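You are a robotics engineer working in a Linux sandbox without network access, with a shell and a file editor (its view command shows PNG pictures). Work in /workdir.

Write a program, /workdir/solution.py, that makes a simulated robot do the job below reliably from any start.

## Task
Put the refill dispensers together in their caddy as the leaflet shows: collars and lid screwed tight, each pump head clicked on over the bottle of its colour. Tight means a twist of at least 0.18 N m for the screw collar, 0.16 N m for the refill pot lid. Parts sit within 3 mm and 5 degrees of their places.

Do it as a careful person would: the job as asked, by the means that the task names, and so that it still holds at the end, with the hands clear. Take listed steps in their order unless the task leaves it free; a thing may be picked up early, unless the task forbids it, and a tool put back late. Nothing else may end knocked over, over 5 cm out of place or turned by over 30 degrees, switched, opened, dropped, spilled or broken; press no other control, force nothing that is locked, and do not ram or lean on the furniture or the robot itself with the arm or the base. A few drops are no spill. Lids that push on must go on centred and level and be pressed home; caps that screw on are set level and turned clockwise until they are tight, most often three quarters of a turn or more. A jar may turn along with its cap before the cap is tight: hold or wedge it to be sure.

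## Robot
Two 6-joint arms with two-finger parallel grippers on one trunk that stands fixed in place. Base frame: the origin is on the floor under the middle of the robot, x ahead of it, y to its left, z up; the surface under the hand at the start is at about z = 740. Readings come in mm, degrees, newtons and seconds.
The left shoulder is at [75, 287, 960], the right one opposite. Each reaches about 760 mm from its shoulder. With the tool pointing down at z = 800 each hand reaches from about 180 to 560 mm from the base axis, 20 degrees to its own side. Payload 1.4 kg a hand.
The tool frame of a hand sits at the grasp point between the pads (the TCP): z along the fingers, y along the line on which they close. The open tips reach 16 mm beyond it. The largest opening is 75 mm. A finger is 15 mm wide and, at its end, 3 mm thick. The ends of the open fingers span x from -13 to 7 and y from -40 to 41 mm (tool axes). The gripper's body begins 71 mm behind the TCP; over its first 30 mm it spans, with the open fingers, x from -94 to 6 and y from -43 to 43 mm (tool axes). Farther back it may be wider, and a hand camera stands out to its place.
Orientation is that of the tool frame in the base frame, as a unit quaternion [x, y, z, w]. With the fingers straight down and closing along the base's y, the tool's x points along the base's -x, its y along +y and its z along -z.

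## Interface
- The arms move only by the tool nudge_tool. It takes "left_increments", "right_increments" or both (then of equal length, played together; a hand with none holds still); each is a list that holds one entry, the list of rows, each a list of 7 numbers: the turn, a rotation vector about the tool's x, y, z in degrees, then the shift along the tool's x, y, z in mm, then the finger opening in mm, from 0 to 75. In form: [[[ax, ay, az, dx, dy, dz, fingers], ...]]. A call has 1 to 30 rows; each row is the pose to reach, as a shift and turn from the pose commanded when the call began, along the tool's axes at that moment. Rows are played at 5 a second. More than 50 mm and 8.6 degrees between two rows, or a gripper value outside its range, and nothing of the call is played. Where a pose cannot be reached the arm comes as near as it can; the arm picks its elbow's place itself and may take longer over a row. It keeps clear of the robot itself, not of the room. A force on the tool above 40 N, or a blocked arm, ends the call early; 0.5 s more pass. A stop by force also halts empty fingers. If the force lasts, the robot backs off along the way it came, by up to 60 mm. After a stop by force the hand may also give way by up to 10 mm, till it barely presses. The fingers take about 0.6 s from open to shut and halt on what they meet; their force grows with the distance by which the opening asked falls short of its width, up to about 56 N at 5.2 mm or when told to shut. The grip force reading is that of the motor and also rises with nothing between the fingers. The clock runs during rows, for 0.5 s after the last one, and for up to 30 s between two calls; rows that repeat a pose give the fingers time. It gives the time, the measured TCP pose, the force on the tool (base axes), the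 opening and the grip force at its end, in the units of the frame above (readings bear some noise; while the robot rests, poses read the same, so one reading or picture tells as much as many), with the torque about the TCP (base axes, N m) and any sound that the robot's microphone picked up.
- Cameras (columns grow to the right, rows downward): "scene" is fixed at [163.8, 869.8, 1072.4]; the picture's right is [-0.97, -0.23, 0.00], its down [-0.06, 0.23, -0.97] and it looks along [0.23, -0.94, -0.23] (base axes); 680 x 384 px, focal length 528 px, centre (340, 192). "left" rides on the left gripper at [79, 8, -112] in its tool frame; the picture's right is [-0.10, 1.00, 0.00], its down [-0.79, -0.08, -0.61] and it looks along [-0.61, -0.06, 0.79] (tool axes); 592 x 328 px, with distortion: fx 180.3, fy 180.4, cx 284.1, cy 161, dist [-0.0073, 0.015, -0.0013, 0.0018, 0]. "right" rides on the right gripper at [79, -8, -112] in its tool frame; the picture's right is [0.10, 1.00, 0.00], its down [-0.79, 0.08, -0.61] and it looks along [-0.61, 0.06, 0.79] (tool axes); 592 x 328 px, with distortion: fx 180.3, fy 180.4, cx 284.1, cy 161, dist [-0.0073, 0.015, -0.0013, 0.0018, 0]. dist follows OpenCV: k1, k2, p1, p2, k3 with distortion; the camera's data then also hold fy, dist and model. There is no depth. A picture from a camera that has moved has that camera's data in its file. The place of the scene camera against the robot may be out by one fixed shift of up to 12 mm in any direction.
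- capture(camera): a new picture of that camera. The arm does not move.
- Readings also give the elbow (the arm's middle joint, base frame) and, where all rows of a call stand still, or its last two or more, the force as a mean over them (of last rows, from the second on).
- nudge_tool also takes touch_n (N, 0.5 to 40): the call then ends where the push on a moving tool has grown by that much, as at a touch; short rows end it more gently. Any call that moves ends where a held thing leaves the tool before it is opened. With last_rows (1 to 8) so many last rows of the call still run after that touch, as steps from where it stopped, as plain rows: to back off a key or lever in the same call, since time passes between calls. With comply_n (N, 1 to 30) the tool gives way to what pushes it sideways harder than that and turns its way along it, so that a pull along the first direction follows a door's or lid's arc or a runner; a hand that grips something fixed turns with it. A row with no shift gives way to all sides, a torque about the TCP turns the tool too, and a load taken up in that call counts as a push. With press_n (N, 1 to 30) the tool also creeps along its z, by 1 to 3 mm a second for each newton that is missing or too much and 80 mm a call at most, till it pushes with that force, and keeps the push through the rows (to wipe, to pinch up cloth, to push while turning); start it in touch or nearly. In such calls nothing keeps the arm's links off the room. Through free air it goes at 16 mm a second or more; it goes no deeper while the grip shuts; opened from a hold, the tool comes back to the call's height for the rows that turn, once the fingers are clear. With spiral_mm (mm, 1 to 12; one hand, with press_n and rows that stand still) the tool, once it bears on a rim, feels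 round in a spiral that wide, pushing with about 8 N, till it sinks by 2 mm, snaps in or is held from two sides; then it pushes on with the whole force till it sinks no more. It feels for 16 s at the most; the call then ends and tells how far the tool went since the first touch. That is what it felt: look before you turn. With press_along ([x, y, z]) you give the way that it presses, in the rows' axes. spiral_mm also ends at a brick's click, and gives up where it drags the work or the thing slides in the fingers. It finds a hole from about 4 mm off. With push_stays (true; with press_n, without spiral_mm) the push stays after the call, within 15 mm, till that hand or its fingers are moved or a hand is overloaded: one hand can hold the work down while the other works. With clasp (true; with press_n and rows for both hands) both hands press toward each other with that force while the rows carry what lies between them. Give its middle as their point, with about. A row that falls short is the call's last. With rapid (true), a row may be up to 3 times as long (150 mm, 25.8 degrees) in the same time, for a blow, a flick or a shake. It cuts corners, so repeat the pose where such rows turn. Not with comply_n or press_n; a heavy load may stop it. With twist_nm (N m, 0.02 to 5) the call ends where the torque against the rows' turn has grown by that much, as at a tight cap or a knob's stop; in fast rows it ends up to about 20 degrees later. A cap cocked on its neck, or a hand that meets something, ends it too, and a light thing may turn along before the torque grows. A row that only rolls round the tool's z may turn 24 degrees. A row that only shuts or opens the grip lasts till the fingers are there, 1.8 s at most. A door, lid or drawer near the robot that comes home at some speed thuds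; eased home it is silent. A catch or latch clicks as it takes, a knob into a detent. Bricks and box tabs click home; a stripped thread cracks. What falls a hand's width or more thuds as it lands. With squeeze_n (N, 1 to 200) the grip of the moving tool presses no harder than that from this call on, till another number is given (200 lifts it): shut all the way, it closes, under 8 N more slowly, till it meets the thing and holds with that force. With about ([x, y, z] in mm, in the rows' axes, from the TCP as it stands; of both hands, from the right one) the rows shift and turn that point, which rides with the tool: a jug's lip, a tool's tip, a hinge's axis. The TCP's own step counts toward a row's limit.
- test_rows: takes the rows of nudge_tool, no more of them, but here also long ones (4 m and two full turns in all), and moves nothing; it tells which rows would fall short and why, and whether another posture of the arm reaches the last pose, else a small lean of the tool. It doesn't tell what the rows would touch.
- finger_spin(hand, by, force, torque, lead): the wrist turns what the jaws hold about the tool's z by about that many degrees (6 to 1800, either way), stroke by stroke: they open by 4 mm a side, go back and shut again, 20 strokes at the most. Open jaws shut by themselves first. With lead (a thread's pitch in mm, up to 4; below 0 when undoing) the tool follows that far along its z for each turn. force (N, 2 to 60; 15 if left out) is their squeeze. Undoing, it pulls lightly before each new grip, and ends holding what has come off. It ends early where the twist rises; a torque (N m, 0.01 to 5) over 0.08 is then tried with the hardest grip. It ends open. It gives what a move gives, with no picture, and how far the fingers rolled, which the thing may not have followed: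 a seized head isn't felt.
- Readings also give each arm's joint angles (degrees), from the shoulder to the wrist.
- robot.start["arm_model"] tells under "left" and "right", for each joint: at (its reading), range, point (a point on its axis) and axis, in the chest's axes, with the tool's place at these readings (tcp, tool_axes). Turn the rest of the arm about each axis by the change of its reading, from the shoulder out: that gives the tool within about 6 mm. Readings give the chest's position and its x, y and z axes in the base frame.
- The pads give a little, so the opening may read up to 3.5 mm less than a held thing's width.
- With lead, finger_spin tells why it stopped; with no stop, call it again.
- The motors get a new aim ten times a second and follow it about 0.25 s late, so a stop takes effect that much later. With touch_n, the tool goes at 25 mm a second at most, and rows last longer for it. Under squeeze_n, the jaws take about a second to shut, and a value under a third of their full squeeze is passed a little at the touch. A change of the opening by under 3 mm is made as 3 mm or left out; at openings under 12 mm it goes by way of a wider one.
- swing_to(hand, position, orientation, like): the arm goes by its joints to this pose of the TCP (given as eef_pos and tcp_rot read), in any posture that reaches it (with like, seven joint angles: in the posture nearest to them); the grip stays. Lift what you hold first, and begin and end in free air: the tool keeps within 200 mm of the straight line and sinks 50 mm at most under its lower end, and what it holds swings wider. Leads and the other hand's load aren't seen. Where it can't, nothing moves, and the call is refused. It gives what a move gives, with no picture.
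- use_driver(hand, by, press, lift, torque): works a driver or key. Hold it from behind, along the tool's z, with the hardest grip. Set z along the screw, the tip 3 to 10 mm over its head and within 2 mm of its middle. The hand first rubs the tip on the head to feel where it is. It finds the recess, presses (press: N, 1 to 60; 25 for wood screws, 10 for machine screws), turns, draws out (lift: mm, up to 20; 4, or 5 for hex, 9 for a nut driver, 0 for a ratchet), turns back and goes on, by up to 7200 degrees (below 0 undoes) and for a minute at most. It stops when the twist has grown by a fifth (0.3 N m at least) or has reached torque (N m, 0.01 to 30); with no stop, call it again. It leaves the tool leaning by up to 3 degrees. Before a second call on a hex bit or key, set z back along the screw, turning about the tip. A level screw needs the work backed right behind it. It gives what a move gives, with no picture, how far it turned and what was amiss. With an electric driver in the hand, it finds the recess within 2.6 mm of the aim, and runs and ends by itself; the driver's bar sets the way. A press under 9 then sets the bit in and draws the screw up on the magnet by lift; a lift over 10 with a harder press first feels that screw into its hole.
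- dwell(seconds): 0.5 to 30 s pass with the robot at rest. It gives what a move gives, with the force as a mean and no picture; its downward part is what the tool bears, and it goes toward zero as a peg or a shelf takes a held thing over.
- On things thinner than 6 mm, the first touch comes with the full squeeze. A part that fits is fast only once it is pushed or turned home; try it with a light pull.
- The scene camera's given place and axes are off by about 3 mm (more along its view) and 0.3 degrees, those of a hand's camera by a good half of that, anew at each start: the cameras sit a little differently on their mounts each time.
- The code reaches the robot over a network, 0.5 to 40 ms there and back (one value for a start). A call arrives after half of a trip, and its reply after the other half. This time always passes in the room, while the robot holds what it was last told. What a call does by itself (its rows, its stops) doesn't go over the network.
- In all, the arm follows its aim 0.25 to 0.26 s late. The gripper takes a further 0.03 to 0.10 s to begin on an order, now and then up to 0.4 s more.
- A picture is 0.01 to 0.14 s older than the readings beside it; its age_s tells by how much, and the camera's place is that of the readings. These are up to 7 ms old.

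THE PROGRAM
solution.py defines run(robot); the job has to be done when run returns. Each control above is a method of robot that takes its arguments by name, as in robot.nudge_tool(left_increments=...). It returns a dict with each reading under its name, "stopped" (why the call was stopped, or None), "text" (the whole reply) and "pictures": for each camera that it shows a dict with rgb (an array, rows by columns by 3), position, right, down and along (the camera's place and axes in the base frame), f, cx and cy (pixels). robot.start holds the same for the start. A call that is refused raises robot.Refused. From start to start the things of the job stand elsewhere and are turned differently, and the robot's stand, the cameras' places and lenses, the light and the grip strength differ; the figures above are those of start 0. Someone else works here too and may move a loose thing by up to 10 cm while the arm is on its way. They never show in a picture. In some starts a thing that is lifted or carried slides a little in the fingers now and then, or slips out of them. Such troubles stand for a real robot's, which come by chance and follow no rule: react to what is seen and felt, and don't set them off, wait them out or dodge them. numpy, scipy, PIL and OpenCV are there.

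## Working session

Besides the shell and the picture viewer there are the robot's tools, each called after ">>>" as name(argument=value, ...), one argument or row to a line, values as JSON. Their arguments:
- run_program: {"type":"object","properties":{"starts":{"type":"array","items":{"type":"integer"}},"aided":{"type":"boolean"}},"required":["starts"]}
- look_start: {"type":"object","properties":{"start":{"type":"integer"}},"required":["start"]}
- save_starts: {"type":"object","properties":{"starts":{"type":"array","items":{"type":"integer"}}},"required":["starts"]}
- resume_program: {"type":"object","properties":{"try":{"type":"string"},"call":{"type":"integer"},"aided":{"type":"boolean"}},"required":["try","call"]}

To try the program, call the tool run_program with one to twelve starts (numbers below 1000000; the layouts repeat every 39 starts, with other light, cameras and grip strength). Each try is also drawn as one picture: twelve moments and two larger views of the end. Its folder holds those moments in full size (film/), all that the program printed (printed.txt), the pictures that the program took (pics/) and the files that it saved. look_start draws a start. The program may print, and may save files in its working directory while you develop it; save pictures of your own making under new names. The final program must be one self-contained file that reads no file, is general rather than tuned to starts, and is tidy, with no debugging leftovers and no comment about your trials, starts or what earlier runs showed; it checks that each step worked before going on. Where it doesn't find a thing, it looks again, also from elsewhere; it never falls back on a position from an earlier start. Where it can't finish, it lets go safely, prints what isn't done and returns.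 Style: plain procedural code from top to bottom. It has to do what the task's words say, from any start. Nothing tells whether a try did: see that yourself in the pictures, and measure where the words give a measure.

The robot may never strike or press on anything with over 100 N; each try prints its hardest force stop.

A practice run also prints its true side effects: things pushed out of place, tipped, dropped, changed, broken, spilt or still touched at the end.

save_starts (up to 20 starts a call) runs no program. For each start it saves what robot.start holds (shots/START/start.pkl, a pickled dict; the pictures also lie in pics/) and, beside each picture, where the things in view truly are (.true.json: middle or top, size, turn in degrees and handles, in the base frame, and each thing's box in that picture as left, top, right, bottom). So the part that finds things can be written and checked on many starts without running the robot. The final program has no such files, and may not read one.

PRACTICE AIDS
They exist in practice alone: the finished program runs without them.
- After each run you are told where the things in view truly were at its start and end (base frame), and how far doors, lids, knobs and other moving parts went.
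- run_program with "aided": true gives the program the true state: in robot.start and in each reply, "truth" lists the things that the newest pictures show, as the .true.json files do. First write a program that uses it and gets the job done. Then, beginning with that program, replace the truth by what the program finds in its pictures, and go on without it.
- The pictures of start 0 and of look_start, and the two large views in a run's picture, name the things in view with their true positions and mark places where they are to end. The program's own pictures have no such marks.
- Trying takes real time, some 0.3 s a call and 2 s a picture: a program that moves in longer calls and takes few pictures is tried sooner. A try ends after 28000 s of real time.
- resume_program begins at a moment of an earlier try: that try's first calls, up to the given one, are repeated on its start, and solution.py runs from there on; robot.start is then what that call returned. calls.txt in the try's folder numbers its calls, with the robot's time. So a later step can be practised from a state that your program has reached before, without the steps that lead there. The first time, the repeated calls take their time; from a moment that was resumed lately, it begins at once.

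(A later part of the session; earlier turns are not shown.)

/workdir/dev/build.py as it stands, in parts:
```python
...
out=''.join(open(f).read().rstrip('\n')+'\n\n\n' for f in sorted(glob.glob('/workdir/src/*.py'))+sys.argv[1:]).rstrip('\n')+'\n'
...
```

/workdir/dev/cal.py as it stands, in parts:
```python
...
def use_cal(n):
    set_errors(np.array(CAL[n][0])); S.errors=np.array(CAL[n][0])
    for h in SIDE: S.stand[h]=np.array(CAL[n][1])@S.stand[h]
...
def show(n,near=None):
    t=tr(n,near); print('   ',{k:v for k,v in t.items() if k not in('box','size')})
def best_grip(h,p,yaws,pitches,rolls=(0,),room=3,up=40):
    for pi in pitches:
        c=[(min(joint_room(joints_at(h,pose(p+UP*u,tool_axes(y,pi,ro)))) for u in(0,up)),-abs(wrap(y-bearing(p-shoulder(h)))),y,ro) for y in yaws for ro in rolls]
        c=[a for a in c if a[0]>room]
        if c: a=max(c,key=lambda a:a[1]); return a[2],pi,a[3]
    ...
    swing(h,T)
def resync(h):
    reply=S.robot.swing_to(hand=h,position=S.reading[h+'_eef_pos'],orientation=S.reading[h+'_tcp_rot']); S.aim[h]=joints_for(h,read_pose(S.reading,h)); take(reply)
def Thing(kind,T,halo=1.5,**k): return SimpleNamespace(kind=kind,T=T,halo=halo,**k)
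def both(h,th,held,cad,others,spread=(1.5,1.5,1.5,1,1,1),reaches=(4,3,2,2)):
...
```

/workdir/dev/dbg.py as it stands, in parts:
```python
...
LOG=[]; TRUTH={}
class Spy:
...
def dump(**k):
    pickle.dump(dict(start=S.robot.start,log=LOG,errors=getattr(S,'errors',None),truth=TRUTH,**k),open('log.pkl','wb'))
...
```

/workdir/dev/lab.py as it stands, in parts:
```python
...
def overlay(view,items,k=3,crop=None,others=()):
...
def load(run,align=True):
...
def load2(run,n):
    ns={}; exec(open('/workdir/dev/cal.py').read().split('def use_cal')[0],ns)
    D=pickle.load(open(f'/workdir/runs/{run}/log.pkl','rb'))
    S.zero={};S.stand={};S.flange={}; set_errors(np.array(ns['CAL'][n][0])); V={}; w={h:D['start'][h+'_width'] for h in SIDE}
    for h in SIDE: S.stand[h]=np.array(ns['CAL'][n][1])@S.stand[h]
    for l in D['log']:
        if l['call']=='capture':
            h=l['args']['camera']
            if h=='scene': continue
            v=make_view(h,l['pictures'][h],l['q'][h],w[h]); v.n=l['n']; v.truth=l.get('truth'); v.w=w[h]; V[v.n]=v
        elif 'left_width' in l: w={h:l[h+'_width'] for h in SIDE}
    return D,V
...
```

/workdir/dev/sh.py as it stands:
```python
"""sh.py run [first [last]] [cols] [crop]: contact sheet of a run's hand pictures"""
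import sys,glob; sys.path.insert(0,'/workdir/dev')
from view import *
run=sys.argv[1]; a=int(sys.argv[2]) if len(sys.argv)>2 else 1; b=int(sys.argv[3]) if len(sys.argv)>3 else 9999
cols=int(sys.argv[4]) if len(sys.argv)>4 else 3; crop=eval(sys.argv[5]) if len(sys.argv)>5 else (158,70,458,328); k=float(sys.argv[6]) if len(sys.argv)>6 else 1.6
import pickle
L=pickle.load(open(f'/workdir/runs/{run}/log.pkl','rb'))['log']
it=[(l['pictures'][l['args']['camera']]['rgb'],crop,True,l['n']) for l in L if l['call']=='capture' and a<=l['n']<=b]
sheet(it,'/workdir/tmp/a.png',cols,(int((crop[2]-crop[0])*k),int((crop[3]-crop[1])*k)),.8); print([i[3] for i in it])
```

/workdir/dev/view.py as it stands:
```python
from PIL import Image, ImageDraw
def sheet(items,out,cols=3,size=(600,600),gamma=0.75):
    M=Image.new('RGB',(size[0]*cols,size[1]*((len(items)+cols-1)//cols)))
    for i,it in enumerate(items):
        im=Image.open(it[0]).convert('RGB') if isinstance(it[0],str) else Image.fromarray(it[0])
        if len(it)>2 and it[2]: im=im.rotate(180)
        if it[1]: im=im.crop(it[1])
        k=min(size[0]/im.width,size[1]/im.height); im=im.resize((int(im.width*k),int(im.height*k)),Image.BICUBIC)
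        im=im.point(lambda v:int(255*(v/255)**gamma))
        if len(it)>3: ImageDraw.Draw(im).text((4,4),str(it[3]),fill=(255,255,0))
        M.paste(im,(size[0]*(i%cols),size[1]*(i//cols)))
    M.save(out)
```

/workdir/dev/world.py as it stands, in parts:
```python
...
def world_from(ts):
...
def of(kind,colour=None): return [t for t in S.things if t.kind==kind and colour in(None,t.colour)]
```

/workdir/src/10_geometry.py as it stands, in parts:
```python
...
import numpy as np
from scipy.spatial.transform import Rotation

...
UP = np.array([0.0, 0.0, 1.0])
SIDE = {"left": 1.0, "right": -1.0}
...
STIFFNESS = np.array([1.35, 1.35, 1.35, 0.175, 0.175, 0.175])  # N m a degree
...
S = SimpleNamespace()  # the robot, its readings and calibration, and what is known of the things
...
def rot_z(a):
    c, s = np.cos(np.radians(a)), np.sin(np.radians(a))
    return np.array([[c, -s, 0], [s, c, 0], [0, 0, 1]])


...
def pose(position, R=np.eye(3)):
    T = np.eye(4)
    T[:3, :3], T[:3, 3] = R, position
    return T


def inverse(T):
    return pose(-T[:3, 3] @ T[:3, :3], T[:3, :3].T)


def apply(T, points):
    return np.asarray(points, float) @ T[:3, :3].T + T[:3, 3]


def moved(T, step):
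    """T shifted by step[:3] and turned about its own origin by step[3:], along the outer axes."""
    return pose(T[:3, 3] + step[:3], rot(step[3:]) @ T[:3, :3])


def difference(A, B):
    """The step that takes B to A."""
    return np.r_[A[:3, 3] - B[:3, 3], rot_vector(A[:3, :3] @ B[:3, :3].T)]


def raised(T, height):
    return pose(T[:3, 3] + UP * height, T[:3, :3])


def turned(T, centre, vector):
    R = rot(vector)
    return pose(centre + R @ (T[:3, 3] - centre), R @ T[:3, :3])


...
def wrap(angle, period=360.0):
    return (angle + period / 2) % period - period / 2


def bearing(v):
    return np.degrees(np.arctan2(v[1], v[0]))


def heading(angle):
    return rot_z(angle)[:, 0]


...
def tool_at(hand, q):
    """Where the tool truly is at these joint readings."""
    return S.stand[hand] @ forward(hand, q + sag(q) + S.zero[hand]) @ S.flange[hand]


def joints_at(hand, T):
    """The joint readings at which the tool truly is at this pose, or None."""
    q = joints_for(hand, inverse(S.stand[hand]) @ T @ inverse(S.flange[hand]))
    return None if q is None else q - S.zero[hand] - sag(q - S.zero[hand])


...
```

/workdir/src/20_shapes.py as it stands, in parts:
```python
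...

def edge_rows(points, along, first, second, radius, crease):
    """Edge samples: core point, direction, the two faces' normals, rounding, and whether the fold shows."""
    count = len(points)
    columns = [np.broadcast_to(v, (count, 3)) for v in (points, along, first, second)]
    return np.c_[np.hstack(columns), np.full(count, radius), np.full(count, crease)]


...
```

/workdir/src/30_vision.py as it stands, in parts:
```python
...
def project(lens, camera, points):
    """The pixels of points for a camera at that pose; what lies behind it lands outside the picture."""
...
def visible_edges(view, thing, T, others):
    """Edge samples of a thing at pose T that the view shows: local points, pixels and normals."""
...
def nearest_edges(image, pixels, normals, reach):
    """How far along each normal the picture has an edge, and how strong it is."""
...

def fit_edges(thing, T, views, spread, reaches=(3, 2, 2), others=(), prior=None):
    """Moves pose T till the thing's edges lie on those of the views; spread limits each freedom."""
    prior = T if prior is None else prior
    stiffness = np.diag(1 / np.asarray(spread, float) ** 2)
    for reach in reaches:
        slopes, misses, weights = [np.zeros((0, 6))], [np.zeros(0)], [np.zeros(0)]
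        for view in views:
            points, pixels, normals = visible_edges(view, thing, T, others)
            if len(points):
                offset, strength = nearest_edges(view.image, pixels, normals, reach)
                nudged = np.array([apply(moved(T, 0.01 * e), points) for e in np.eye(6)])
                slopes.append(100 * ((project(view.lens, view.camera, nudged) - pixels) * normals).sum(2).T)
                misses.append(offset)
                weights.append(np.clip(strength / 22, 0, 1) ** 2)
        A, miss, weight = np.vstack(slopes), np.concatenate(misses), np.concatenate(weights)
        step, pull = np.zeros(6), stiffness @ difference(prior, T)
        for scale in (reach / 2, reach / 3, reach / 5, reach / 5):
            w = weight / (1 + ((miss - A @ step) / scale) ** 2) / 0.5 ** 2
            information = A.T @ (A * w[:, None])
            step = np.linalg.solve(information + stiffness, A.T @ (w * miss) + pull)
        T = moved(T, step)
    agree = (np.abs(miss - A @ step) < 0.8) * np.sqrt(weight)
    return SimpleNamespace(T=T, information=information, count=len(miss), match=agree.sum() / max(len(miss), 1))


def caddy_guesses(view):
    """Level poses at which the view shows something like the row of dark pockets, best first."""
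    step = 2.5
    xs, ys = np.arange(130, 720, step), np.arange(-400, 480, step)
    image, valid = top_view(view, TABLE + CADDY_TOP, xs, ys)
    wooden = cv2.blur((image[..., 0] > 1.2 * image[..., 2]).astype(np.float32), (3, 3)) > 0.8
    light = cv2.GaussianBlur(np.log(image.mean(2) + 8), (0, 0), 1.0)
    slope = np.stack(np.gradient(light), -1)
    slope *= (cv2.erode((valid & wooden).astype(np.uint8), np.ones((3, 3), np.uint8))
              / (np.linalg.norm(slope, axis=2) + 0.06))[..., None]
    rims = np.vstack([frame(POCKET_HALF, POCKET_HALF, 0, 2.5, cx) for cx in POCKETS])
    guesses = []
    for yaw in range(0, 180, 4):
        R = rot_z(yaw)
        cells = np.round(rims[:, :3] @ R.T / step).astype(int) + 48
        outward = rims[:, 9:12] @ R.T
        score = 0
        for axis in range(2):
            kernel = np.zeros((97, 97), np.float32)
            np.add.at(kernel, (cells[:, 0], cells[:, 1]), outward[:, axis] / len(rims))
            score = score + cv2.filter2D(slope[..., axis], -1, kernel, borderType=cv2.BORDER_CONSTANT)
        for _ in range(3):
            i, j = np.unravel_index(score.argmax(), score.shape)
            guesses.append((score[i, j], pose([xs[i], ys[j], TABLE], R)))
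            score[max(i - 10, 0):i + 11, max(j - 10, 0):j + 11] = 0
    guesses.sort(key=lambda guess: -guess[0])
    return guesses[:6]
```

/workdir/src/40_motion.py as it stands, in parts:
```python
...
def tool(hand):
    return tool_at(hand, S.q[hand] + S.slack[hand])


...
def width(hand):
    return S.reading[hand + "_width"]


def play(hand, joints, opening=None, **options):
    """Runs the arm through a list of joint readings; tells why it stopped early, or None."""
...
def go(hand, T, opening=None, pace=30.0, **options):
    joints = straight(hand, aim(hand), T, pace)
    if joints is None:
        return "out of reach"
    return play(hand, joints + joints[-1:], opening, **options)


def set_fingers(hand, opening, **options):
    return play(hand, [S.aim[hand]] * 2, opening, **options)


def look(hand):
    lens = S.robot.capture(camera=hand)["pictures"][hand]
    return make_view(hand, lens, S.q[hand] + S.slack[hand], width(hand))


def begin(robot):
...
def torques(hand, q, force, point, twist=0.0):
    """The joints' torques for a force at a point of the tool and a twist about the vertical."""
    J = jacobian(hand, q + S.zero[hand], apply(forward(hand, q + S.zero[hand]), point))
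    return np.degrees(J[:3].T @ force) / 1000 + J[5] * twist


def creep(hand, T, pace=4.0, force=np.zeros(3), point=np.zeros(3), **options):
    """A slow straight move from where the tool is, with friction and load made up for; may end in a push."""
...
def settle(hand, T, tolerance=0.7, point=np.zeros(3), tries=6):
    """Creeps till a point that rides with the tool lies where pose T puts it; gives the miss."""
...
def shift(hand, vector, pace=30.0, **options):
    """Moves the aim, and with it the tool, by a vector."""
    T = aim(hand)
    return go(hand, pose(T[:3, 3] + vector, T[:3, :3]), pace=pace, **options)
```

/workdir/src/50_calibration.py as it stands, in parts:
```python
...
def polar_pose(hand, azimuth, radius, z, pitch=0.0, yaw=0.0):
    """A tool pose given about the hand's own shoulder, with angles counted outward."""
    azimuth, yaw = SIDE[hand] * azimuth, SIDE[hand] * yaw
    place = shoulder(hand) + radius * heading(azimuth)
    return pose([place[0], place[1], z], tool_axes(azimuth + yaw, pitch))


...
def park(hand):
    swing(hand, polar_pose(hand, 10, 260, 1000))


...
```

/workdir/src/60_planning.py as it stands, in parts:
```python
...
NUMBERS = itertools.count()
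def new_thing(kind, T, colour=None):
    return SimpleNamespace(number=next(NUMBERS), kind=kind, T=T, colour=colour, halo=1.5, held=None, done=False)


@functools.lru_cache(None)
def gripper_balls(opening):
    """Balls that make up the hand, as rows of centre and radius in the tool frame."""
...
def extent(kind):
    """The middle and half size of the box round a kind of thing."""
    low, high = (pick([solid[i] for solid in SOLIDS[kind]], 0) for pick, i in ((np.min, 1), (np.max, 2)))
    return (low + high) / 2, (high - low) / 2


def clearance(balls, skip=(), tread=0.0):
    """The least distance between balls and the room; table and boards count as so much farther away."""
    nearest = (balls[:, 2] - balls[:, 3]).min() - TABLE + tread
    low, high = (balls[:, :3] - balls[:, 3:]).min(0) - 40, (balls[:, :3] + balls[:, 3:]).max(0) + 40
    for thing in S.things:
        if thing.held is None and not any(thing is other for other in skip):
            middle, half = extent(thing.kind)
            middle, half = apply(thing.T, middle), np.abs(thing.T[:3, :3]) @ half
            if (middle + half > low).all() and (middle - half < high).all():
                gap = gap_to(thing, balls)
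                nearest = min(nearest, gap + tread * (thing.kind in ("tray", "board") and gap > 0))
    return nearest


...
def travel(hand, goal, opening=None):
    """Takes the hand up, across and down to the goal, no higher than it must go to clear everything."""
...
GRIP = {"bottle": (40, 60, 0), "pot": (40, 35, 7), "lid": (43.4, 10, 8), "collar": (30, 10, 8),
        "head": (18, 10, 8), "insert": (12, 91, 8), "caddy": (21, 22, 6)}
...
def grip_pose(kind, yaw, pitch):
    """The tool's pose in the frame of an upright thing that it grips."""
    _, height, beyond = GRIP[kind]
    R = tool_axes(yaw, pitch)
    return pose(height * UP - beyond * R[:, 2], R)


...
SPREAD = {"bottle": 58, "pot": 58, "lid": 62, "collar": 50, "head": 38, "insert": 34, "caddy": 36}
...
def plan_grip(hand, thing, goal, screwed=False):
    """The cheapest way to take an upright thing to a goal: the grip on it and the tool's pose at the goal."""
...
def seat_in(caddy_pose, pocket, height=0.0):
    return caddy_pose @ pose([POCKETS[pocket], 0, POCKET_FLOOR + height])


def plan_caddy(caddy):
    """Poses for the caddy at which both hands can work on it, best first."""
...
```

```bash
cd /workdir && export OMP_NUM_THREADS=1 OPENBLAS_NUM_THREADS=1 && python3 - <<'EOF'
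p='/workdir/src/30_vision.py'; s=open(p).read()
a=s.index('def fit_edges'); b=s.index('def caddy_guesses')
s=s[:a]+'''def fit_edges(thing, T, views, spread, reaches=(3, 2, 2), others=(), prior=None, swell=1e-4):
    """Moves pose T till the thing's edges lie on those of the views.

    spread limits each freedom, and swell the share by which blur may make the thing look larger or smaller.
    """
    prior, middle, size = T if prior is None else prior, extent(thing.kind)[0], 0.0
    stiffness = np.diag(1 / np.r_[spread, swell] ** 2)
    for reach in reaches:
        slopes, misses, weights = [np.zeros((0, 7))], [np.zeros(0)], [np.zeros(0)]
        for view in views:
            points, pixels, normals = visible_edges(view, thing, T, others)
            if len(points):
                points = points + size * (points - middle)
                pixels = project(view.lens, view.camera, apply(T, points))
                offset, strength = nearest_edges(view.image, pixels, normals, reach)
                nudged = [apply(moved(T, 0.01 * e), points) for e in np.eye(6)] + [apply(T, points + 0.01 * (points - middle))]
                slopes.append(100 * ((project(view.lens, view.camera, np.array(nudged)) - pixels) * normals).sum(2).T)
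                misses.append(offset)
                weights.append(np.clip(strength / 22, 0, 1) ** 2)
        A, miss, weight = np.vstack(slopes), np.concatenate(misses), np.concatenate(weights)
        step, pull = np.zeros(7), stiffness @ np.r_[difference(prior, T), -size]
        for scale in (reach / 2, reach / 3, reach / 5, reach / 5):
            w = weight / (1 + ((miss - A @ step) / scale) ** 2) / 0.5 ** 2
            information = A.T @ (A * w[:, None])
            step = np.linalg.solve(information + stiffness, A.T @ (w * miss) + pull)
        T, size = moved(T, step[:6]), size + step[6]
    agree = (np.abs(miss - A @ step) < 0.8) * np.sqrt(weight)
    return SimpleNamespace(T=T, size=size, information=information[:6, :6], count=len(miss),
                           match=agree.sum() / max(len(miss), 1))


'''+s[b:]
open(p,'w').write(s)
p='/workdir/src/60_planning.py'; s=open(p).read()
a=s.index('@functools.lru_cache(None)\ndef extent'); b=s.index('def clearance')
ext=s[a:b]; s=s[:a]+s[b:]; open(p,'w').write(s)
p='/workdir/src/20_shapes.py'; s=open(p).read(); s=s.replace('def edge_rows',ext+'def edge_rows',1); open(p,'w').write(s)
EOF
cat > src/70_handling.py <<'EOF'
# ---------------------------------------------------------------- taking and putting

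SWELL = {"bottle": 0.015, "pot": 0.015, "lid": 0.02, "collar": 0.03, "head": 0.04, "insert": 0.02, "caddy": 0.002}
SQUEEZE = {"bottle": 200, "pot": 200, "lid": 30, "collar": 30, "head": 200, "insert": 25, "caddy": 200}


def note(*words):
    pass


def refit(thing, views, spread, reaches=(4, 3, 2, 2)):
    """Fits a thing anew near where it is thought to be; tells whether the views bear that out."""
    others = [other for other in S.things if other is not thing and other.kind in GRIP]
    fit = fit_edges(thing, thing.T, views, spread, reaches, others, swell=SWELL[thing.kind])
    note("  refit", thing.kind, fit.count, round(fit.match, 2), round(fit.size, 3), difference(fit.T, thing.T), fit.T[:3, 3])
    if fit.count < 12 or fit.match < 0.45:
        return False
    thing.T = fit.T
    return True


def standing(kind, loose=4.0):
    """The freedoms of a thing that stands on something."""
    return [loose, loose, 0.3, 0.1, 0.1, 0.01 if kind in ("lid", "collar", "insert") else loose]


def held_pose(hand):
    return tool(hand) @ S.holding[hand].held


def check_load(hand, spread=(0.8, 0.8, 2.0, 1.5, 1.5, 1.5)):
    """Takes a picture and measures anew how the thing lies in the fingers."""
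    thing, view = S.holding[hand], look(hand)
    thing.T = held_pose(hand)
    if thing.kind in ("lid", "collar", "insert"):
        spread = [*spread[:5], 0.01]
    if refit(thing, [view], spread):
        thing.held = inverse(tool(hand)) @ thing.T
    return view


def pick(hand, thing, plan):
    kind, grip = thing.kind, grip_pose(thing.kind, plan.yaw, plan.pitch)
    travel(hand, raised(thing.T @ grip, 50), SPREAD[kind])
    views = [look(hand)]
    refit(thing, views, standing(kind), (7, 5, 3, 2, 2))
    creep(hand, raised(thing.T @ grip, 12), 12)
    views.append(look(hand))
    refit(thing, views, standing(kind, 2))
    settle(hand, thing.T @ grip, 0.8)
    set_fingers(hand, 0, squeeze_n=SQUEEZE[kind])
    thing.held, S.holding[hand] = inverse(tool(hand)) @ thing.T, thing
    note("  shut", width(hand), thing.held[:3, 3])
    check_load(hand, (1.5, 1.5, 0.2, 0.3, 0.3, 3))
    S.load[hand] = torques(hand, S.q[hand], UP * WEIGHT[kind], np.zeros(3)) / STIFFNESS
    shift(hand, UP * (92 if kind == "insert" else 20), pace=12)


WEIGHT = {"bottle": 0.8, "pot": 0.5, "lid": 0.1, "collar": 0.1, "head": 0.1, "insert": 0.1, "caddy": 1.5}


def let_go(hand, rise=45):
    thing = S.holding[hand]
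    thing.T = held_pose(hand)
    set_fingers(hand, GRIP[thing.kind][0] + 12)
    thing.held, S.holding[hand], S.load[hand] = None, None, np.zeros(6)
    go(hand, raised(tool(hand), rise), pace=12)


def bear(hand, T, force, radii=(0, 0), turns=0.0):
    """Pushes the held thing down with a force at its pose T, circling from one radius to the other."""
    held, rows = S.holding[hand].held, []
    shares = np.linspace(0, 1, int(7 * turns))
    offsets = [np.interp(s, (0, 1), radii) * heading(360 * turns * s) for s in shares] + [np.zeros(3)] * 3
    for offset in offsets:
        q = joints_at(hand, moved(T @ inverse(held), np.r_[offset, 0, 0, 0]))
        rows.append(q + S.load[hand] + torques(hand, q, -UP * force, held[:3, 3]) / STIFFNESS)
    return play(hand, rows)


def hold_at(hand, T, tolerance=0.6):
    held = S.holding[hand].held
    return settle(hand, T @ inverse(held), tolerance, held[:3, 3])


def turn_for(hand, goal, put_yaw):
    """The goal, turned by the thing's symmetry so that the hand comes to stand as planned."""
    thing = S.holding[hand]
    turn = wrap(put_yaw - bearing(inverse(thing.held)[:, 1]) + 90)
    step = {"bottle": 90, "pot": 90, "head": 1e6, "caddy": 1e6}.get(thing.kind, 0.01)
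    return pose([0, 0, 0], rot_z(round(turn / step) * step))
EOF
cat > dev/x2.py <<'EOF'
def note(*w): print(*w)
def start_aided(robot,n):
    begin(Spy(robot)); use_cal(n); world_from([t for L in TRUTH.values() for t in L])
def off(h,T): return difference(inverse(T)@held_pose(h),np.eye(4))
def move_caddy(cad,D):
    h,plan=min(((h,plan_grip(h,cad,D)) for h in SIDE),key=lambda a:a[1].cost if a[1] else 1e9); print(h,plan)
    pick(h,cad,plan); travel(h,raised(D,22)@inverse(cad.held)); check_load(h); creep(h,raised(D,1)@inverse(cad.held)); bear(h,D,3); print(off(h,D)); let_go(h,70)
    cad.T=pose([*cad.T[:2,3],740],rot_z(bearing(cad.T[:,0]))); refit(cad,[look(h)],standing('caddy')); show('bottle caddy'); return h
def put_jar(h,th,cad,k):
    plan=plan_grip(h,th,seat_in(cad.T,k)); print(th.colour,plan); pick(h,th,plan)
    turn=turn_for(h,None,plan.put_yaw); rim=lambda z=0: seat_in(cad.T,k,22+z)@turn
    travel(h,rim(25)@inverse(th.held))
    for z in (8,3):
        hold_at(h,rim(z),1.5); v=check_load(h); refit(cad,[v],standing('caddy',3))
    hold_at(h,rim(2)); print('  hover',off(h,rim()))
    bear(h,rim(),3); print('  touch',off(h,rim()))
    for radii in ((1,3),(3,5),(5,7)):
        if off(h,rim())[2]<-3.5: break
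        bear(h,rim(),4.5,radii,3); print('  wiggle',off(h,rim()))
    for z in (-8,-16,-22):
        o=off(h,rim()); bear(h,rim(max(z,o[2]-6))@pose([o[0],o[1],0]),4,(1,1),1); print('  down',off(h,rim()))
    if off(h,rim())[2]>-10: raise Exception('not in')
    let_go(h,60); th.T=seat_in(cad.T,k); show(dict(green='cleanser dispenser',blue='toner dispenser',pink='lotion dispenser',yellow='refill pot')[th.colour])
def run(robot):
    start_aided(robot,1)
    try:
        park('right'); park('left'); cad=of('caddy')[0]
        h=move_caddy(cad,plan_caddy(cad)[0][1])
        if h=='right': park(h)
        for k,c in ((3,'yellow'),(0,'green'),(1,'blue'),(2,'pink')):
            put_jar('left',[t for t in S.things if t.colour==c and t.kind in('bottle','pot')][0],cad,k)
        look('left'); show('bottle caddy'); travel('left',polar_pose('left',10,260,1000))
    finally: dump()
EOF
python3 - <<'EOF'
s=open('/workdir/dev/cal.py').read(); s=s[:s.index('def best_grip')]+s[s.index('def resync'):s.index('def Thing')]; open('/workdir/dev/cal.py','w').write(s)
EOF
python3 dev/build.py dev/dbg.py dev/cal.py dev/world.py dev/x2.py
```

```text
1159 lines
```

>>> run_program(
  starts=[1],
  aided=true,
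)

```text
start 1: the program crashed; ended at 136 s after 79 calls; force stops 0; side effects: rd green bottle is still touched; picture: runs/014_start1/film.png
truly, at the start (base frame, mm): bottle caddy middle [431.0, 27.0, 755.0], turned -43.0 degrees; cleanser dispenser middle [597.0, 172.0, 787.0], turned -46.0 degrees; pump insert middle [522.0, -178.0, 812.0], turned -91.0 degrees; toner dispenser middle [503.0, 345.0, 795.0], turned -12.0 degrees; pump insert middle [521.0, -248.0, 812.0], turned -91.0 degrees; lotion dispenser middle [627.0, 336.0, 787.0], turned 25.0 degrees; pump insert middle [521.0, -318.0, 812.0], turned -91.0 degrees; refill pot middle [511.0, 270.0, 776.0], turned 66.0 degrees; screw collar middle [470.0, -167.0, 756.0], turned -64.0 degrees; pump head middle [444.0, -244.0, 757.0], turned -36.0 degrees; screw collar middle [620.0, -348.0, 748.0], turned 56.0 degrees; pump head middle [380.0, -299.0, 757.0], turned -101.0 degrees; screw collar middle [608.0, -213.0, 748.0], turned -77.0 degrees; pump head middle [409.0, -153.0, 757.0], turned -100.0 degrees; refill pot lid middle [431.0, 300.0, 756.0], turned -47.0 degrees; bottle board middle [465.0, 300.0, 745.0], turned -90.0 degrees
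truly, at the end (base frame, mm): bottle caddy middle [317.0, 18.0, 755.0], turned 90.0 degrees; cleanser dispenser middle [318.0, -80.0, 816.0], turned -90.0 degrees; pump insert middle [522.0, -178.0, 812.0], turned -91.0 degrees; toner dispenser middle [503.0, 345.0, 795.0], turned -12.0 degrees; pump insert middle [521.0, -248.0, 812.0], turned -91.0 degrees; lotion dispenser middle [627.0, 336.0, 787.0], turned 25.0 degrees; pump insert middle [521.0, -318.0, 812.0], turned -91.0 degrees; refill pot middle [317.0, 112.0, 776.0], turned 90.0 degrees; screw collar middle [470.0, -167.0, 756.0], turned -64.0 degrees; pump head middle [444.0, -244.0, 757.0], turned -36.0 degrees; screw collar middle [620.0, -348.0, 748.0], turned 56.0 degrees; pump head middle [380.0, -299.0, 757.0], turned -101.0 degrees; screw collar middle [608.0, -213.0, 748.0], turned -77.0 degrees; pump head middle [409.0, -153.0, 757.0], turned -100.0 degrees; refill pot lid middle [431.0, 300.0, 756.0], turned -47.0 degrees; pump board middle [456.0, -247.0, 789.0], turned -91.0 degrees
3 [-0.12 -0.12  0.   -0.21  0.14  0.1 ] [316.17 109.9  779.12]
  refit caddy 136 0.99 -0.0 [ 1.15  0.5  -0.04 -0.04  0.02  0.2 ] [316.46  17.68 740.11]
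  refit pot 88 1.0 0.002 [-0.06  0.01  0.09 -0.01  0.   -0.01] [315.83 111.47 772.53]
  refit caddy 129 0.99 -0.0 [ 0.05 -0.09 -0.03 -0.05  0.02 -0.05] [316.51  17.59 740.08]
  hover [ 0.07  0.45  2.58 -0.08 -0.05  0.04]
  touch [ 0.57  0.33 -2.12 -0.   -0.23  0.03]
  wiggle [ 1.03  0.68 -6.96  0.08 -0.28 -0.17]
  down [  0.98   0.61 -12.23  -0.15  -0.13  -0.07]
  down [  1.12   0.56 -20.32  -0.15  -0.13  -0.11]
  down [  0.9    0.23 -21.78  -0.21  -0.1   -0.07]
    {'name': 'refill pot', 'centre': [317.0, 112.0, 776.0], 'yaw': 90.0, 'tilt': 0, 'foot_top_z': [748.0, 804.0]}
green namespace(cost=np.float64(3.963815907850346), pitch=30, yaw=0, put_yaw=180)
  refit bottle 130 0.87 0.003 [-0.82  0.91  0.    0.04 -0.04 -0.34] [596.18 172.91 740.  ]
  refit bottle 254 0.84 0.004 [ 0.13 -0.04 -0.19  0.06 -0.04  0.16] [596.31 172.87 739.82]
  shut 39.4 [30.49 -0.09 51.37]
  refit bottle 96 0.83 0.02 [ 1.09 -0.73  0.09 -0.04  0.13  0.81] [597.4  172.14 739.91]
  refit bottle 96 0.47 -0.013 [ 0.98 -0.4   0.21 -1.52 -0.75 -0.51] [318.79 -77.55 780.65]
  refit caddy 38 0.96 -0.0 [-0.94 -0.44 -0.01  0.01 -0.    0.17] [315.57  17.14 740.07]
  refit bottle 99 0.58 -0.022 [-0.05 -0.48 -0.27 -0.79 -0.03 -0.51] [316.67 -78.52 775.63]
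  refit caddy 40 0.97 -0.001 [-0.08  0.25 -0.13  0.04  0.   -0.09] [315.5   17.39 739.93]
  hover [ 3.19  1.83  5.84  0.29 -0.64 -0.03]
  touch [ 3.01  1.59  5.64  0.25 -0.65  0.04]
  wiggle [ 2.92  1.7   5.4   0.26 -0.58 -0.07]
  wiggle [ 3.03  1.92  5.46  0.21 -0.46 -0.11]
  wiggle [ 2.79  1.75  5.25  0.23 -0.46 -0.2 ]
  down [ 3.37  1.81  5.3   0.1  -0.47  0.06]
  down [ 3.75  2.02  5.47 -0.02 -0.35  0.11]
  down [ 3.93  2.07  5.49 -0.04 -0.36  0.18]
Traceback (most recent call last):
  File "solution.py", line 1156, in run
    put_jar('left',[t for t in S.things if t.colour==c and t.kind in('bottle','pot')][0],cad,k)
    ~~~~~~~^^^^^^^^^^^^^^^^^^^^^^^^^^^^^^^^^^^^^^^^^^^^^^^^^^^^^^^^^^^^^^^^^^^^^^^^^^^^^^^^^^^^
  File "solution.py", line 1147, in put_jar
    if off(h,rim())[2]>-10: raise Exception('not in')
                            ^^^^^^^^^^^^^^^^^^^^^^^^^
Exception: not in
```

```bash
cd /workdir && export OMP_NUM_THREADS=1 OPENBLAS_NUM_THREADS=1 && head -16 runs/014_start1/printed.txt; python3 dev/sh.py 014_start1 1 999 5 "(176,40,436,328)" 1.0
```

```text
left namespace(cost=np.float64(1.0174974456237638), pitch=0, yaw=270, put_yaw=270)
  refit caddy 152 0.99 0.002 [ 1.35  0.12  0.24 -0.05 -0.09  0.02] [432.35  27.12 740.24]
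  refit caddy 297 0.73 -0.001 [-0.61 -0.27  0.28  0.05 -0.04 -0.16] [431.74  26.85 740.52]
  shut 20.7 [-0.22  0.7  29.  ]
  refit caddy 134 0.97 0.0 [-1.   -0.92  0.02  0.01 -0.11  0.09] [430.73  25.93 740.54]
  refit caddy 135 0.94 0.0 [-0.22 -0.06  0.06 -0.01 -0.19 -0.04] [314.91  19.09 752.84]
[ 2.46 -1.07  0.71 -0.4  -0.56 -0.39]
  refit caddy 156 1.0 0.001 [-0.76 -0.28  0.15 -0.03  0.02 -0.07] [315.31  17.17 740.15]
    {'name': 'bottle caddy', 'centre': [317.0, 18.0, 755.0], 'yaw': 90.0, 'tilt': 0, 'foot_top_z': [740.0, 770.0]}
yellow namespace(cost=np.float64(5.141749986732558), pitch=0, yaw=270, put_yaw=270)
  refit pot 132 0.93 0.006 [-0.82  0.61  0.01  0.01  0.01 -0.47] [510.18 270.61 748.01]
  refit pot 263 0.94 0.005 [ 0.11  0.23 -0.14  0.02  0.   -0.29] [510.29 270.84 747.87]
  shut 39.1 [-0.01  0.57 41.4 ]
  refit pot 88 1.0 0.004 [-0.04 -0.25  0.01  0.04  0.14  0.07] [510.25 270.59 747.88]
  refit pot 88 1.0 0.003 [-0.12 -0.12  0.   -0.21  0.14  0.1 ] [316.17 109.9  779.12]
  refit caddy 136 0.99 -0.0 [ 1.15  0.5  -0.04 -0.04  0.02  0.2 ] [316.46  17.68 740.11]
[5, 7, 11, 15, 20, 22, 24, 27, 31, 33, 44, 46, 50, 59, 66]
```

View /workdir/tmp/a.png

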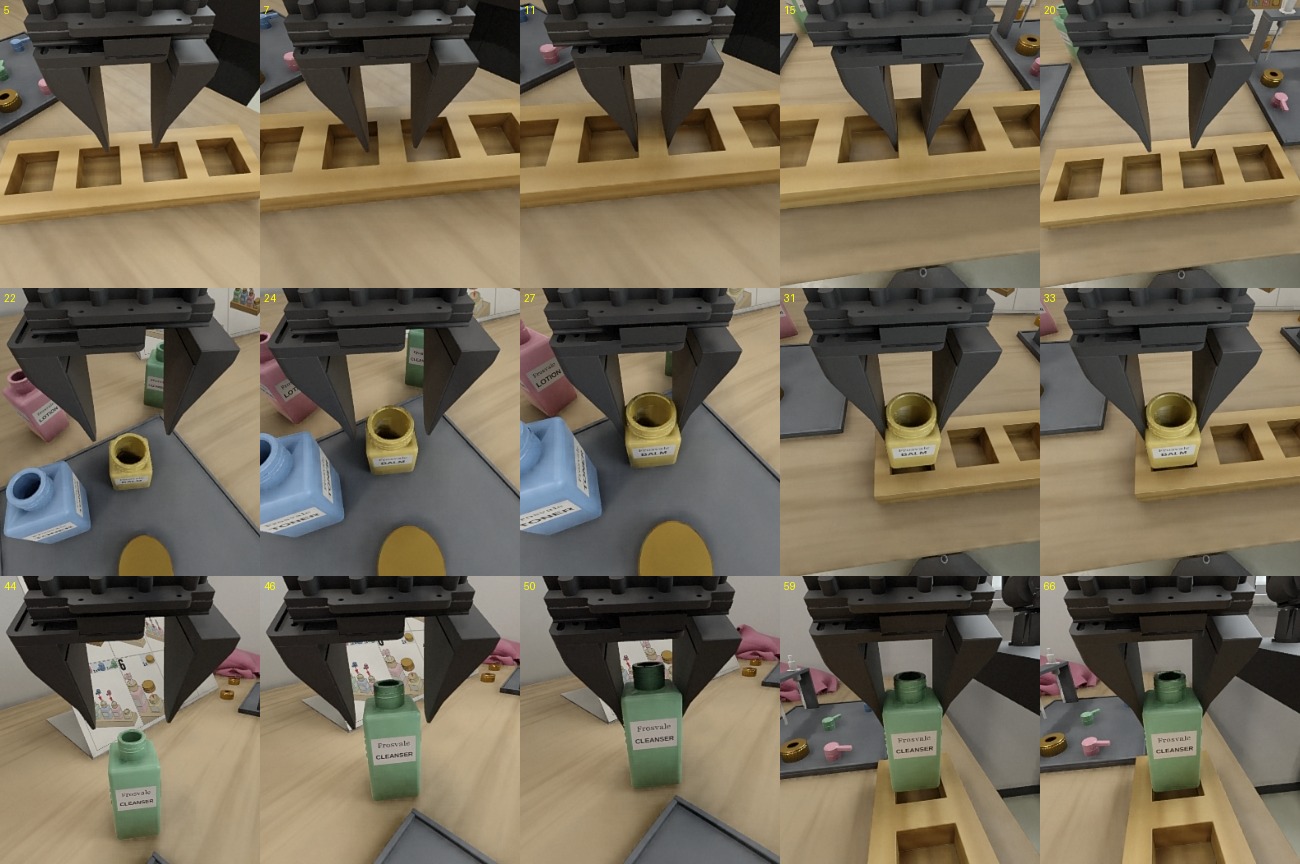

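```bash
cd /workdir && export OMP_NUM_THREADS=1 OPENBLAS_NUM_THREADS=1 && cat > tmp/g.py <<'EOF'
exec(open('/workdir/dev/lab.py').read())
D,V=load2('014_start1',1); th=new_thing('bottle',pose([597.4,172.14,739.91],rot_z(-46)))
v=V[50]; f=fit_edges(th,th.T,[v],[2,2,.1,.3,.3,3],swell=.015); T=tool_at('left',v.q); H=inverse(T)@f.T; print(f.match,f.size,H[:3,3])
ims=[overlay(v,[(th,f.T)],5,8)]
for n in (59,66):
    v=V[n]; T=tool_at('left',v.q)
    for sw in (1e-4,.015):
        fs=[fit_edges(th,raised(T@H,-s),[v],[4,4,4,3,3,3],(5,4,3,2,2),swell=sw) for s in (0,4,8,12)]
        f=max(fs,key=lambda f:f.match); print(n,[round(g.match,2) for g in fs],f.size,'tool',difference(inverse(T)@f.T,H),'world',difference(f.T,T@H))
    ims.append(overlay(v,[(th,f.T)],5,8))
sheet([(i,None) for i in ims],'/workdir/tmp/a.png',3,(330,600),.9)
for l in D['log'][48:60]: print(l['n'],l['call'],l.get('left_width'),l.get('left_gripper_force'),[ (t['centre'],t['tilt']) for t in l.get('truth',[]) if t['name'].startswith('clean')],l.get('left_eef_pos'),[x for x in l.get('text','').split('\n') if not x.startswith(('time','left','right','chest'))][:2])
EOF
python3 tmp/g.py
```

```text
0.7422530471995854 0.015233069944064941 [29.44  0.15 51.86]
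59 [np.float64(0.63), np.float64(0.62), np.float64(0.9), np.float64(0.64)] -1.8829757278114127e-07 tool [ 0.4   0.93  7.26 -0.47 -4.74  0.57] world [ 0.9  -3.38 -6.44 -4.75 -0.59 -0.28]
59 [np.float64(0.63), np.float64(0.62), np.float64(0.9), np.float64(0.64)] -0.0032505420595938398 tool [ 0.62  0.95  6.84 -0.48 -4.74  0.57] world [ 0.93 -2.98 -6.19 -4.76 -0.59 -0.28]
66 [np.float64(0.57), np.float64(0.59), np.float64(0.88), np.float64(0.63)] -2.0279302787203447e-07 tool [ 0.37  1.32  7.72 -0.96 -4.52  0.18] world [ 1.23 -3.45 -6.93 -4.53 -0.87  0.34]
66 [np.float64(0.55), np.float64(0.59), np.float64(0.87), np.float64(0.62)] -0.003469712450657739 tool [ 0.63  1.2   7.25 -0.79 -4.49  0.29] world [ 1.12 -3.   -6.65 -4.5  -0.77  0.17]
49 nudge_tool 39.4 59.0 [([598.0, 173.0, 788.0], 0)] [599.1, 169.2, 800.0] []
50 capture None None [([598.0, 173.0, 788.0], 0)] None ['taken']
51 nudge_tool 39.1 58.5 [([595.0, 173.0, 793.0], 3)] [596.4, 169.4, 811.8] []
52 nudge_tool 39.4 59.0 [([317.0, -72.0, 831.0], 5)] [317.4, -76.6, 854.5] []
53 nudge_tool 39.4 58.4 [([319.0, -76.0, 821.0], 6)] [318.0, -81.0, 844.5] []
54 nudge_tool 39.4 58.3 [([319.0, -77.0, 820.0], 6)] [318.5, -81.2, 843.7] []
55 nudge_tool 39.4 58.9 [([318.0, -76.0, 820.0], 5)] [317.5, -80.8, 843.5] []
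56 nudge_tool 39.4 58.8 [([319.0, -77.0, 820.0], 6)] [320.0, -80.3, 843.7] []
57 nudge_tool 39.4 59.1 [([319.0, -77.0, 820.0], 6)] [318.0, -81.8, 843.9] []
58 nudge_tool 39.4 58.8 [([319.0, -77.0, 820.0], 6)] [318.4, -81.5, 843.8] []
59 capture None None [([319.0, -77.0, 820.0], 6)] None ['taken']
60 nudge_tool 39.4 59.2 [([317.0, -78.0, 816.0], 4)] [316.7, -83.7, 839.6] []
```

View /workdir/tmp/a.png

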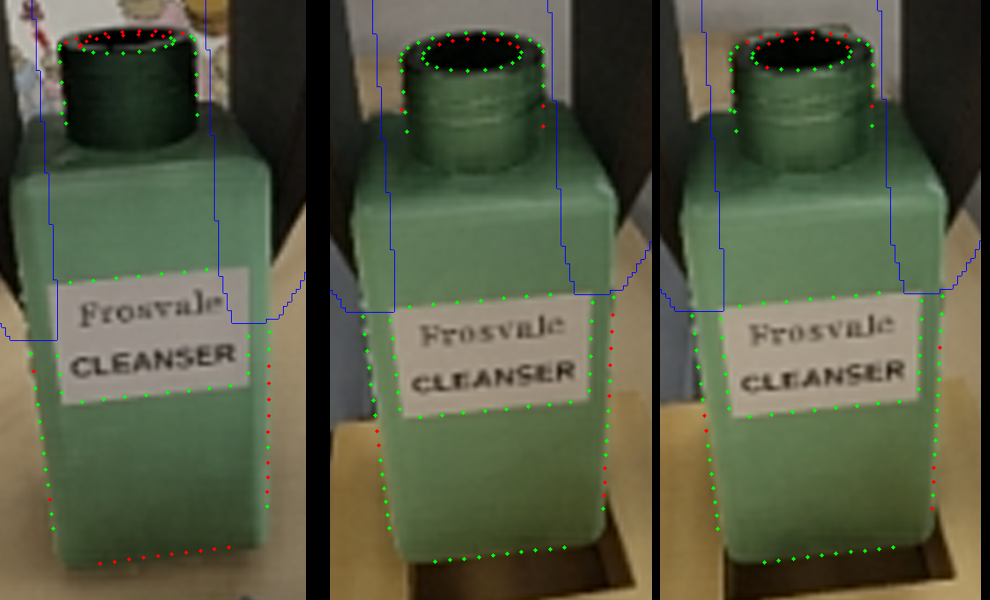

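```bash
cd /workdir && export OMP_NUM_THREADS=1 OPENBLAS_NUM_THREADS=1 && python3 - <<'EOF'
p='/workdir/src/30_vision.py'; s=open(p).read()
s=s.replace("others=(), prior=None, swell=1e-4):","others=(), prior=None, swell=1e-4, axes=np.eye(3)):")
s=s.replace("spread limits each freedom, and swell","spread limits each freedom along the axes, and swell")
s=s.replace("    stiffness = np.diag(1 / np.r_[spread, swell] ** 2)\n","    freedoms = block_diag(axes, axes, 1)\n    stiffness = freedoms @ np.diag(1 / np.r_[spread, swell] ** 2) @ freedoms.T\n")
open(p,'w').write(s)
p='/workdir/src/10_geometry.py'; s=open(p).read()
s=s.replace("from scipy.spatial","from scipy.linalg import block_diag\nfrom scipy.spatial"); open(p,'w').write(s)
p='/workdir/src/70_handling.py'; s=open(p).read()
a=s.index('def check_load'); b=s.index('def pick')
s=s[:a]+'''def check_load(hand, others=()):
    """Takes a picture and measures anew how the thing lies in the fingers, where it may have slid."""
    thing, view, T = S.holding[hand], look(hand), tool(hand)
    before, swell = held_pose(hand), SWELL[thing.kind]
    best = fit_edges(thing, before, [view], [0.3, 0.7, 0.3, 0.4, 0.4, 0.4], (3, 2, 2), others, None, swell, T[:3, :3])
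    if best.match < 0.85 * thing.match or np.abs(difference(best.T, before)).max() > 0.7:
        for slide, tilt in itertools.product((0, 3, 6, 9, 13), (0, -7, 7)):
            guess = turned(raised(before, -slide), T[:3, 3], tilt * T[:3, 1])
            fit = fit_edges(thing, guess, [view], [2.5, 0.8, 2.5, 1, 5, 1], (4, 3, 2, 2), others, None, swell / 3, T[:3, :3])
            if fit.match > best.match + 0.04:
                best = fit
    note("  load", thing.kind, best.count, round(best.match, 2), round(best.size, 3), difference(best.T, before))
    thing.T, thing.held, thing.match = best.T, inverse(T) @ best.T, best.match
    return view


'''+s[b:]
s=s.replace("    check_load(hand, (1.5, 1.5, 0.2, 0.3, 0.3, 3))\n","""    refit(thing, [look(hand)], standing(kind, 1.5))
    thing.held = inverse(tool(hand)) @ thing.T
""")
s=s.replace("    thing.T = fit.T\n    return True","    thing.T, thing.match = fit.T, fit.match\n    return True")
s=s.replace("(92 if kind == \"insert\" else 20), pace=12)","(92 if kind == \"insert\" else 25), pace=12)\n    check_load(hand)")
open(p,'w').write(s)
p='/workdir/src/60_planning.py'; s=open(p).read(); s=s.replace("held=None, done=False","held=None, match=1.0, done=False"); open(p,'w').write(s)
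EOF
cat >> dev/dbg.py <<'EOF'
def checkpoint(tag=''):
    n=len(LOG)+getattr(S,'calls0',0); d={k:v for k,v in vars(S).items() if k not in('robot','reading')}; d['calls0']=n
    pickle.dump(d,open(f'state_{n}.pkl','wb')); print('== checkpoint',n,tag)
def restore(robot,run,n):
    begin(Spy(robot)); vars(S).update(pickle.load(open(f'/workdir/runs/{run}/state_{n}.pkl','rb')))
    global NUMBERS; NUMBERS=itertools.count(1000)
EOF
python3 - <<'EOF'
s=open('/workdir/dev/x2.py').read()
s=s.replace("    for z in (8,3):\n        hold_at(h,rim(z),1.5); v=check_load(h); refit(cad,[v],standing('caddy',3))","    for z in (25,4):\n        if z<20: hold_at(h,rim(z),1.5)\n        v=check_load(h); refit(cad,[v],standing('caddy',3))")
s=s.replace("look('left'); show('bottle caddy'); travel('left',polar_pose('left',10,260,1000))","""look('left'); show('bottle caddy'); travel('left',polar_pose('left',10,260,1000)); checkpoint()
        for k,th in enumerate(of('insert')): put_insert('right',th,cad,k); checkpoint()""")
s=s.replace("def run(robot):","""def jar_in(k): return [t for t in S.things if t.kind in('bottle','pot') and t.colour==('green','blue','pink','yellow')[k]][0]
def sight_jar(h,cad,k,views):
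    refit(cad,views,standing('caddy',3)); b=jar_in(k); b.T=seat_in(cad.T,k); refit(b,views,standing('bottle',1)); return b
def put_insert(h,th,cad,k):
    plan=plan_grip(h,th,seat_in(cad.T,k,14)); print(plan); pick(h,th,plan); b=jar_in(k)
    turn=turn_for(h,None,plan.put_yaw); seat=lambda z=0: b.T@pose([0,0,14+z])@turn
    travel(h,seat(100)@inverse(th.held))
    for z in (100,24):
        if z<50: hold_at(h,seat(z),1.5)
        sight_jar(h,cad,k,[check_load(h,[b])])
        if z>50: hold_at(h,seat(88),1.5)
    hold_at(h,seat(21)); print('  hover',off(h,seat()))
    for z in (14,6,1): bear(h,seat(z),1.5); print('  down',off(h,seat()))
    look(h); show('pump insert',seat()[:3,3]); let_go(h,60); th.T=seat(); look(h); show('pump insert',seat()[:3,3])
def run(robot):""")
open('/workdir/dev/x2.py','w').write(s)
EOF
python3 dev/build.py dev/dbg.py dev/cal.py dev/world.py dev/x2.py
```

```text
1190 lines
```

>>> run_program(
  starts=[1],
  aided=true,
)

```text
start 1: the program ran to its end; ended at 347 s after 224 calls; force stops 0; side effects: none; picture: runs/015_start1/film.png
truly, at the start (base frame, mm): bottle caddy middle [431.0, 27.0, 755.0], turned -43.0 degrees; cleanser dispenser middle [597.0, 172.0, 787.0], turned -46.0 degrees; pump insert middle [522.0, -178.0, 812.0], turned -91.0 degrees; toner dispenser middle [503.0, 345.0, 795.0], turned -12.0 degrees; pump insert middle [521.0, -248.0, 812.0], turned -91.0 degrees; lotion dispenser middle [627.0, 336.0, 787.0], turned 25.0 degrees; pump insert middle [521.0, -318.0, 812.0], turned -91.0 degrees; refill pot middle [511.0, 270.0, 776.0], turned 66.0 degrees; screw collar middle [470.0, -167.0, 756.0], turned -64.0 degrees; pump head middle [444.0, -244.0, 757.0], turned -36.0 degrees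; screw collar middle [620.0, -348.0, 748.0], turned 56.0 degrees; pump head middle [380.0, -299.0, 757.0], turned -101.0 degrees; screw collar middle [608.0, -213.0, 748.0], turned -77.0 degrees; pump head middle [409.0, -153.0, 757.0], turned -100.0 degrees; refill pot lid middle [431.0, 300.0, 756.0], turned -47.0 degrees; bottle board middle [465.0, 300.0, 745.0], turned -90.0 degrees
truly, at the end (base frame, mm): bottle caddy middle [317.0, 19.0, 755.0], turned 90.0 degrees; cleanser dispenser middle [317.0, -74.0, 795.0], turned -90.0 degrees; pump insert middle [317.0, -75.0, 816.0], turned -77.0 degrees; toner dispenser middle [317.0, -12.0, 795.0], turned -90.0 degrees; pump insert middle [317.0, -12.0, 816.0], turned -68.0 degrees; lotion dispenser middle [318.0, 50.0, 795.0], turned -90.0 degrees; pump insert middle [318.0, 49.0, 816.0], turned -87.0 degrees; refill pot middle [318.0, 112.0, 776.0], turned 90.0 degrees; screw collar middle [471.0, -168.0, 756.0], turned -64.0 degrees; pump head middle [444.0, -244.0, 757.0], turned -36.0 degrees; screw collar middle [620.0, -348.0, 748.0], turned 56.0 degrees; pump head middle [380.0, -299.0, 757.0], turned -101.0 degrees; screw collar middle [608.0, -213.0, 748.0], turned -77.0 degrees; pump head middle [410.0, -153.0, 757.0], turned -100.0 degrees; refill pot lid middle [431.0, 300.0, 756.0], turned -47.0 degrees; bottle board middle [465.0, 300.0, 745.0], turned -90.0 degrees
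24  757.98]
  shut 21.1 [24.55 -0.73 96.54]
  refit insert 80 0.84 0.003 [ 0.61 -1.3   0.01 -0.05 -0.02  0.  ] [ 522.18 -251.54  757.99]
  load insert 81 0.87 -0.007 [ 3.88  0.86 -3.47 -0.54  0.84  0.03]
  load insert 83 0.82 -0.01 [ 0.17 -0.52  0.   -0.45 -0.1   0.01]
  refit caddy 42 0.81 0.0 [-0.19  0.56  0.03  0.01 -0.   -0.09] [317.49  19.06 739.99]
  refit bottle 106 0.69 -0.002 [-0.96  0.72 -0.03  0.01  0.02 -1.12] [316.28 -11.22 747.97]
  load insert 49 0.68 0.002 [10.7   2.55  2.15  1.98 -7.52 -0.12]
  refit caddy 43 0.81 -0.001 [-0.47 -0.77 -0.08  0.01 -0.   -0.03] [317.01  18.28 739.91]
  refit bottle 99 0.69 0.007 [-1.17  0.59 -0.04 -0.02  0.   -0.57] [315.58 -12.12 747.88]
  hover [-0.21  0.38 20.62  0.12  0.05  0.07]
  down [-1.49  2.   15.23  0.46  0.34 -0.05]
  down [-0.27  1.16  6.12  0.17 -0.   -0.07]
  down [ 0.2   0.84  0.5   0.11 -0.08 -0.08]
    {'name': 'pump insert', 'centre': [312.0, -13.0, 909.0], 'yaw': -86.0, 'tilt': 2, 'foot_top_z': [854.0, 964.0]}
    {'name': 'pump insert', 'centre': [317.0, -12.0, 816.0], 'yaw': -68.0, 'tilt': 0, 'foot_top_z': [762.0, 871.0]}
== checkpoint 192 
namespace(cost=np.float64(0.8234804391567765), pitch=15, yaw=90, put_yaw=285)
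  refit insert 103 0.84 0.02 [-0.21 -3.18  0.02 -0.04 -0.01 -0.  ] [ 520.79 -321.18  758.02]
  refit insert 210 0.79 0.014 [-0.36  0.22 -0.12  0.06 -0.01 -0.  ] [ 520.43 -320.95  757.91]
  shut 21.1 [24.51 -0.76 96.97]
  refit insert 82 0.8 0.006 [-0.64 -0.89 -0.01  0.08 -0.01  0.  ] [ 519.79 -321.84  757.9 ]
  load insert 82 0.75 0.006 [-0.1  -0.26 -0.07 -0.16 -0.32  0.  ]
  load insert 82 0.71 0.002 [ 0.13 -0.3   0.04  0.03  0.07 -0.  ]
  refit caddy 45 0.68 0.0 [-0.12  1.47  0.03  0.01 -0.01  0.02] [316.89  19.76 739.94]
  refit bottle 105 0.74 0.006 [ 0.36  0.32  0.03 -0.01  0.03  0.08] [317.51  51.07 747.96]
  load insert 53 0.66 0.003 [ 0.02 -0.15 -0.01 -0.11 -0.1  -0.  ]
  refit caddy 32 0.88 -0.0 [-0.12 -0.22 -0.04 -0.01 -0.   -0.05] [316.77  19.54 739.89]
  refit bottle 95 0.68 0.008 [ 0.09 -0.17  0.02 -0.    0.02 -0.39] [317.15  50.37 747.9 ]
  hover [ 0.18 -1.06 20.21 -0.1  -0.07  0.12]
  down [ 0.94 -1.9  12.04 -0.32 -0.23  0.03]
  down [ 0.72 -1.63  3.74 -0.37 -0.24  0.03]
  down [ 0.89 -1.7  -0.31 -0.34 -0.22  0.05]
    {'name': 'pump insert', 'centre': [318.0, 51.0, 907.0], 'yaw': -86.0, 'tilt': 2, 'foot_top_z': [852.0, 962.0]}
    {'name': 'pump insert', 'centre': [318.0, 51.0, 907.0], 'yaw': -86.0, 'tilt': 2, 'foot_top_z': [852.0, 962.0]}
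== checkpoint 224
```

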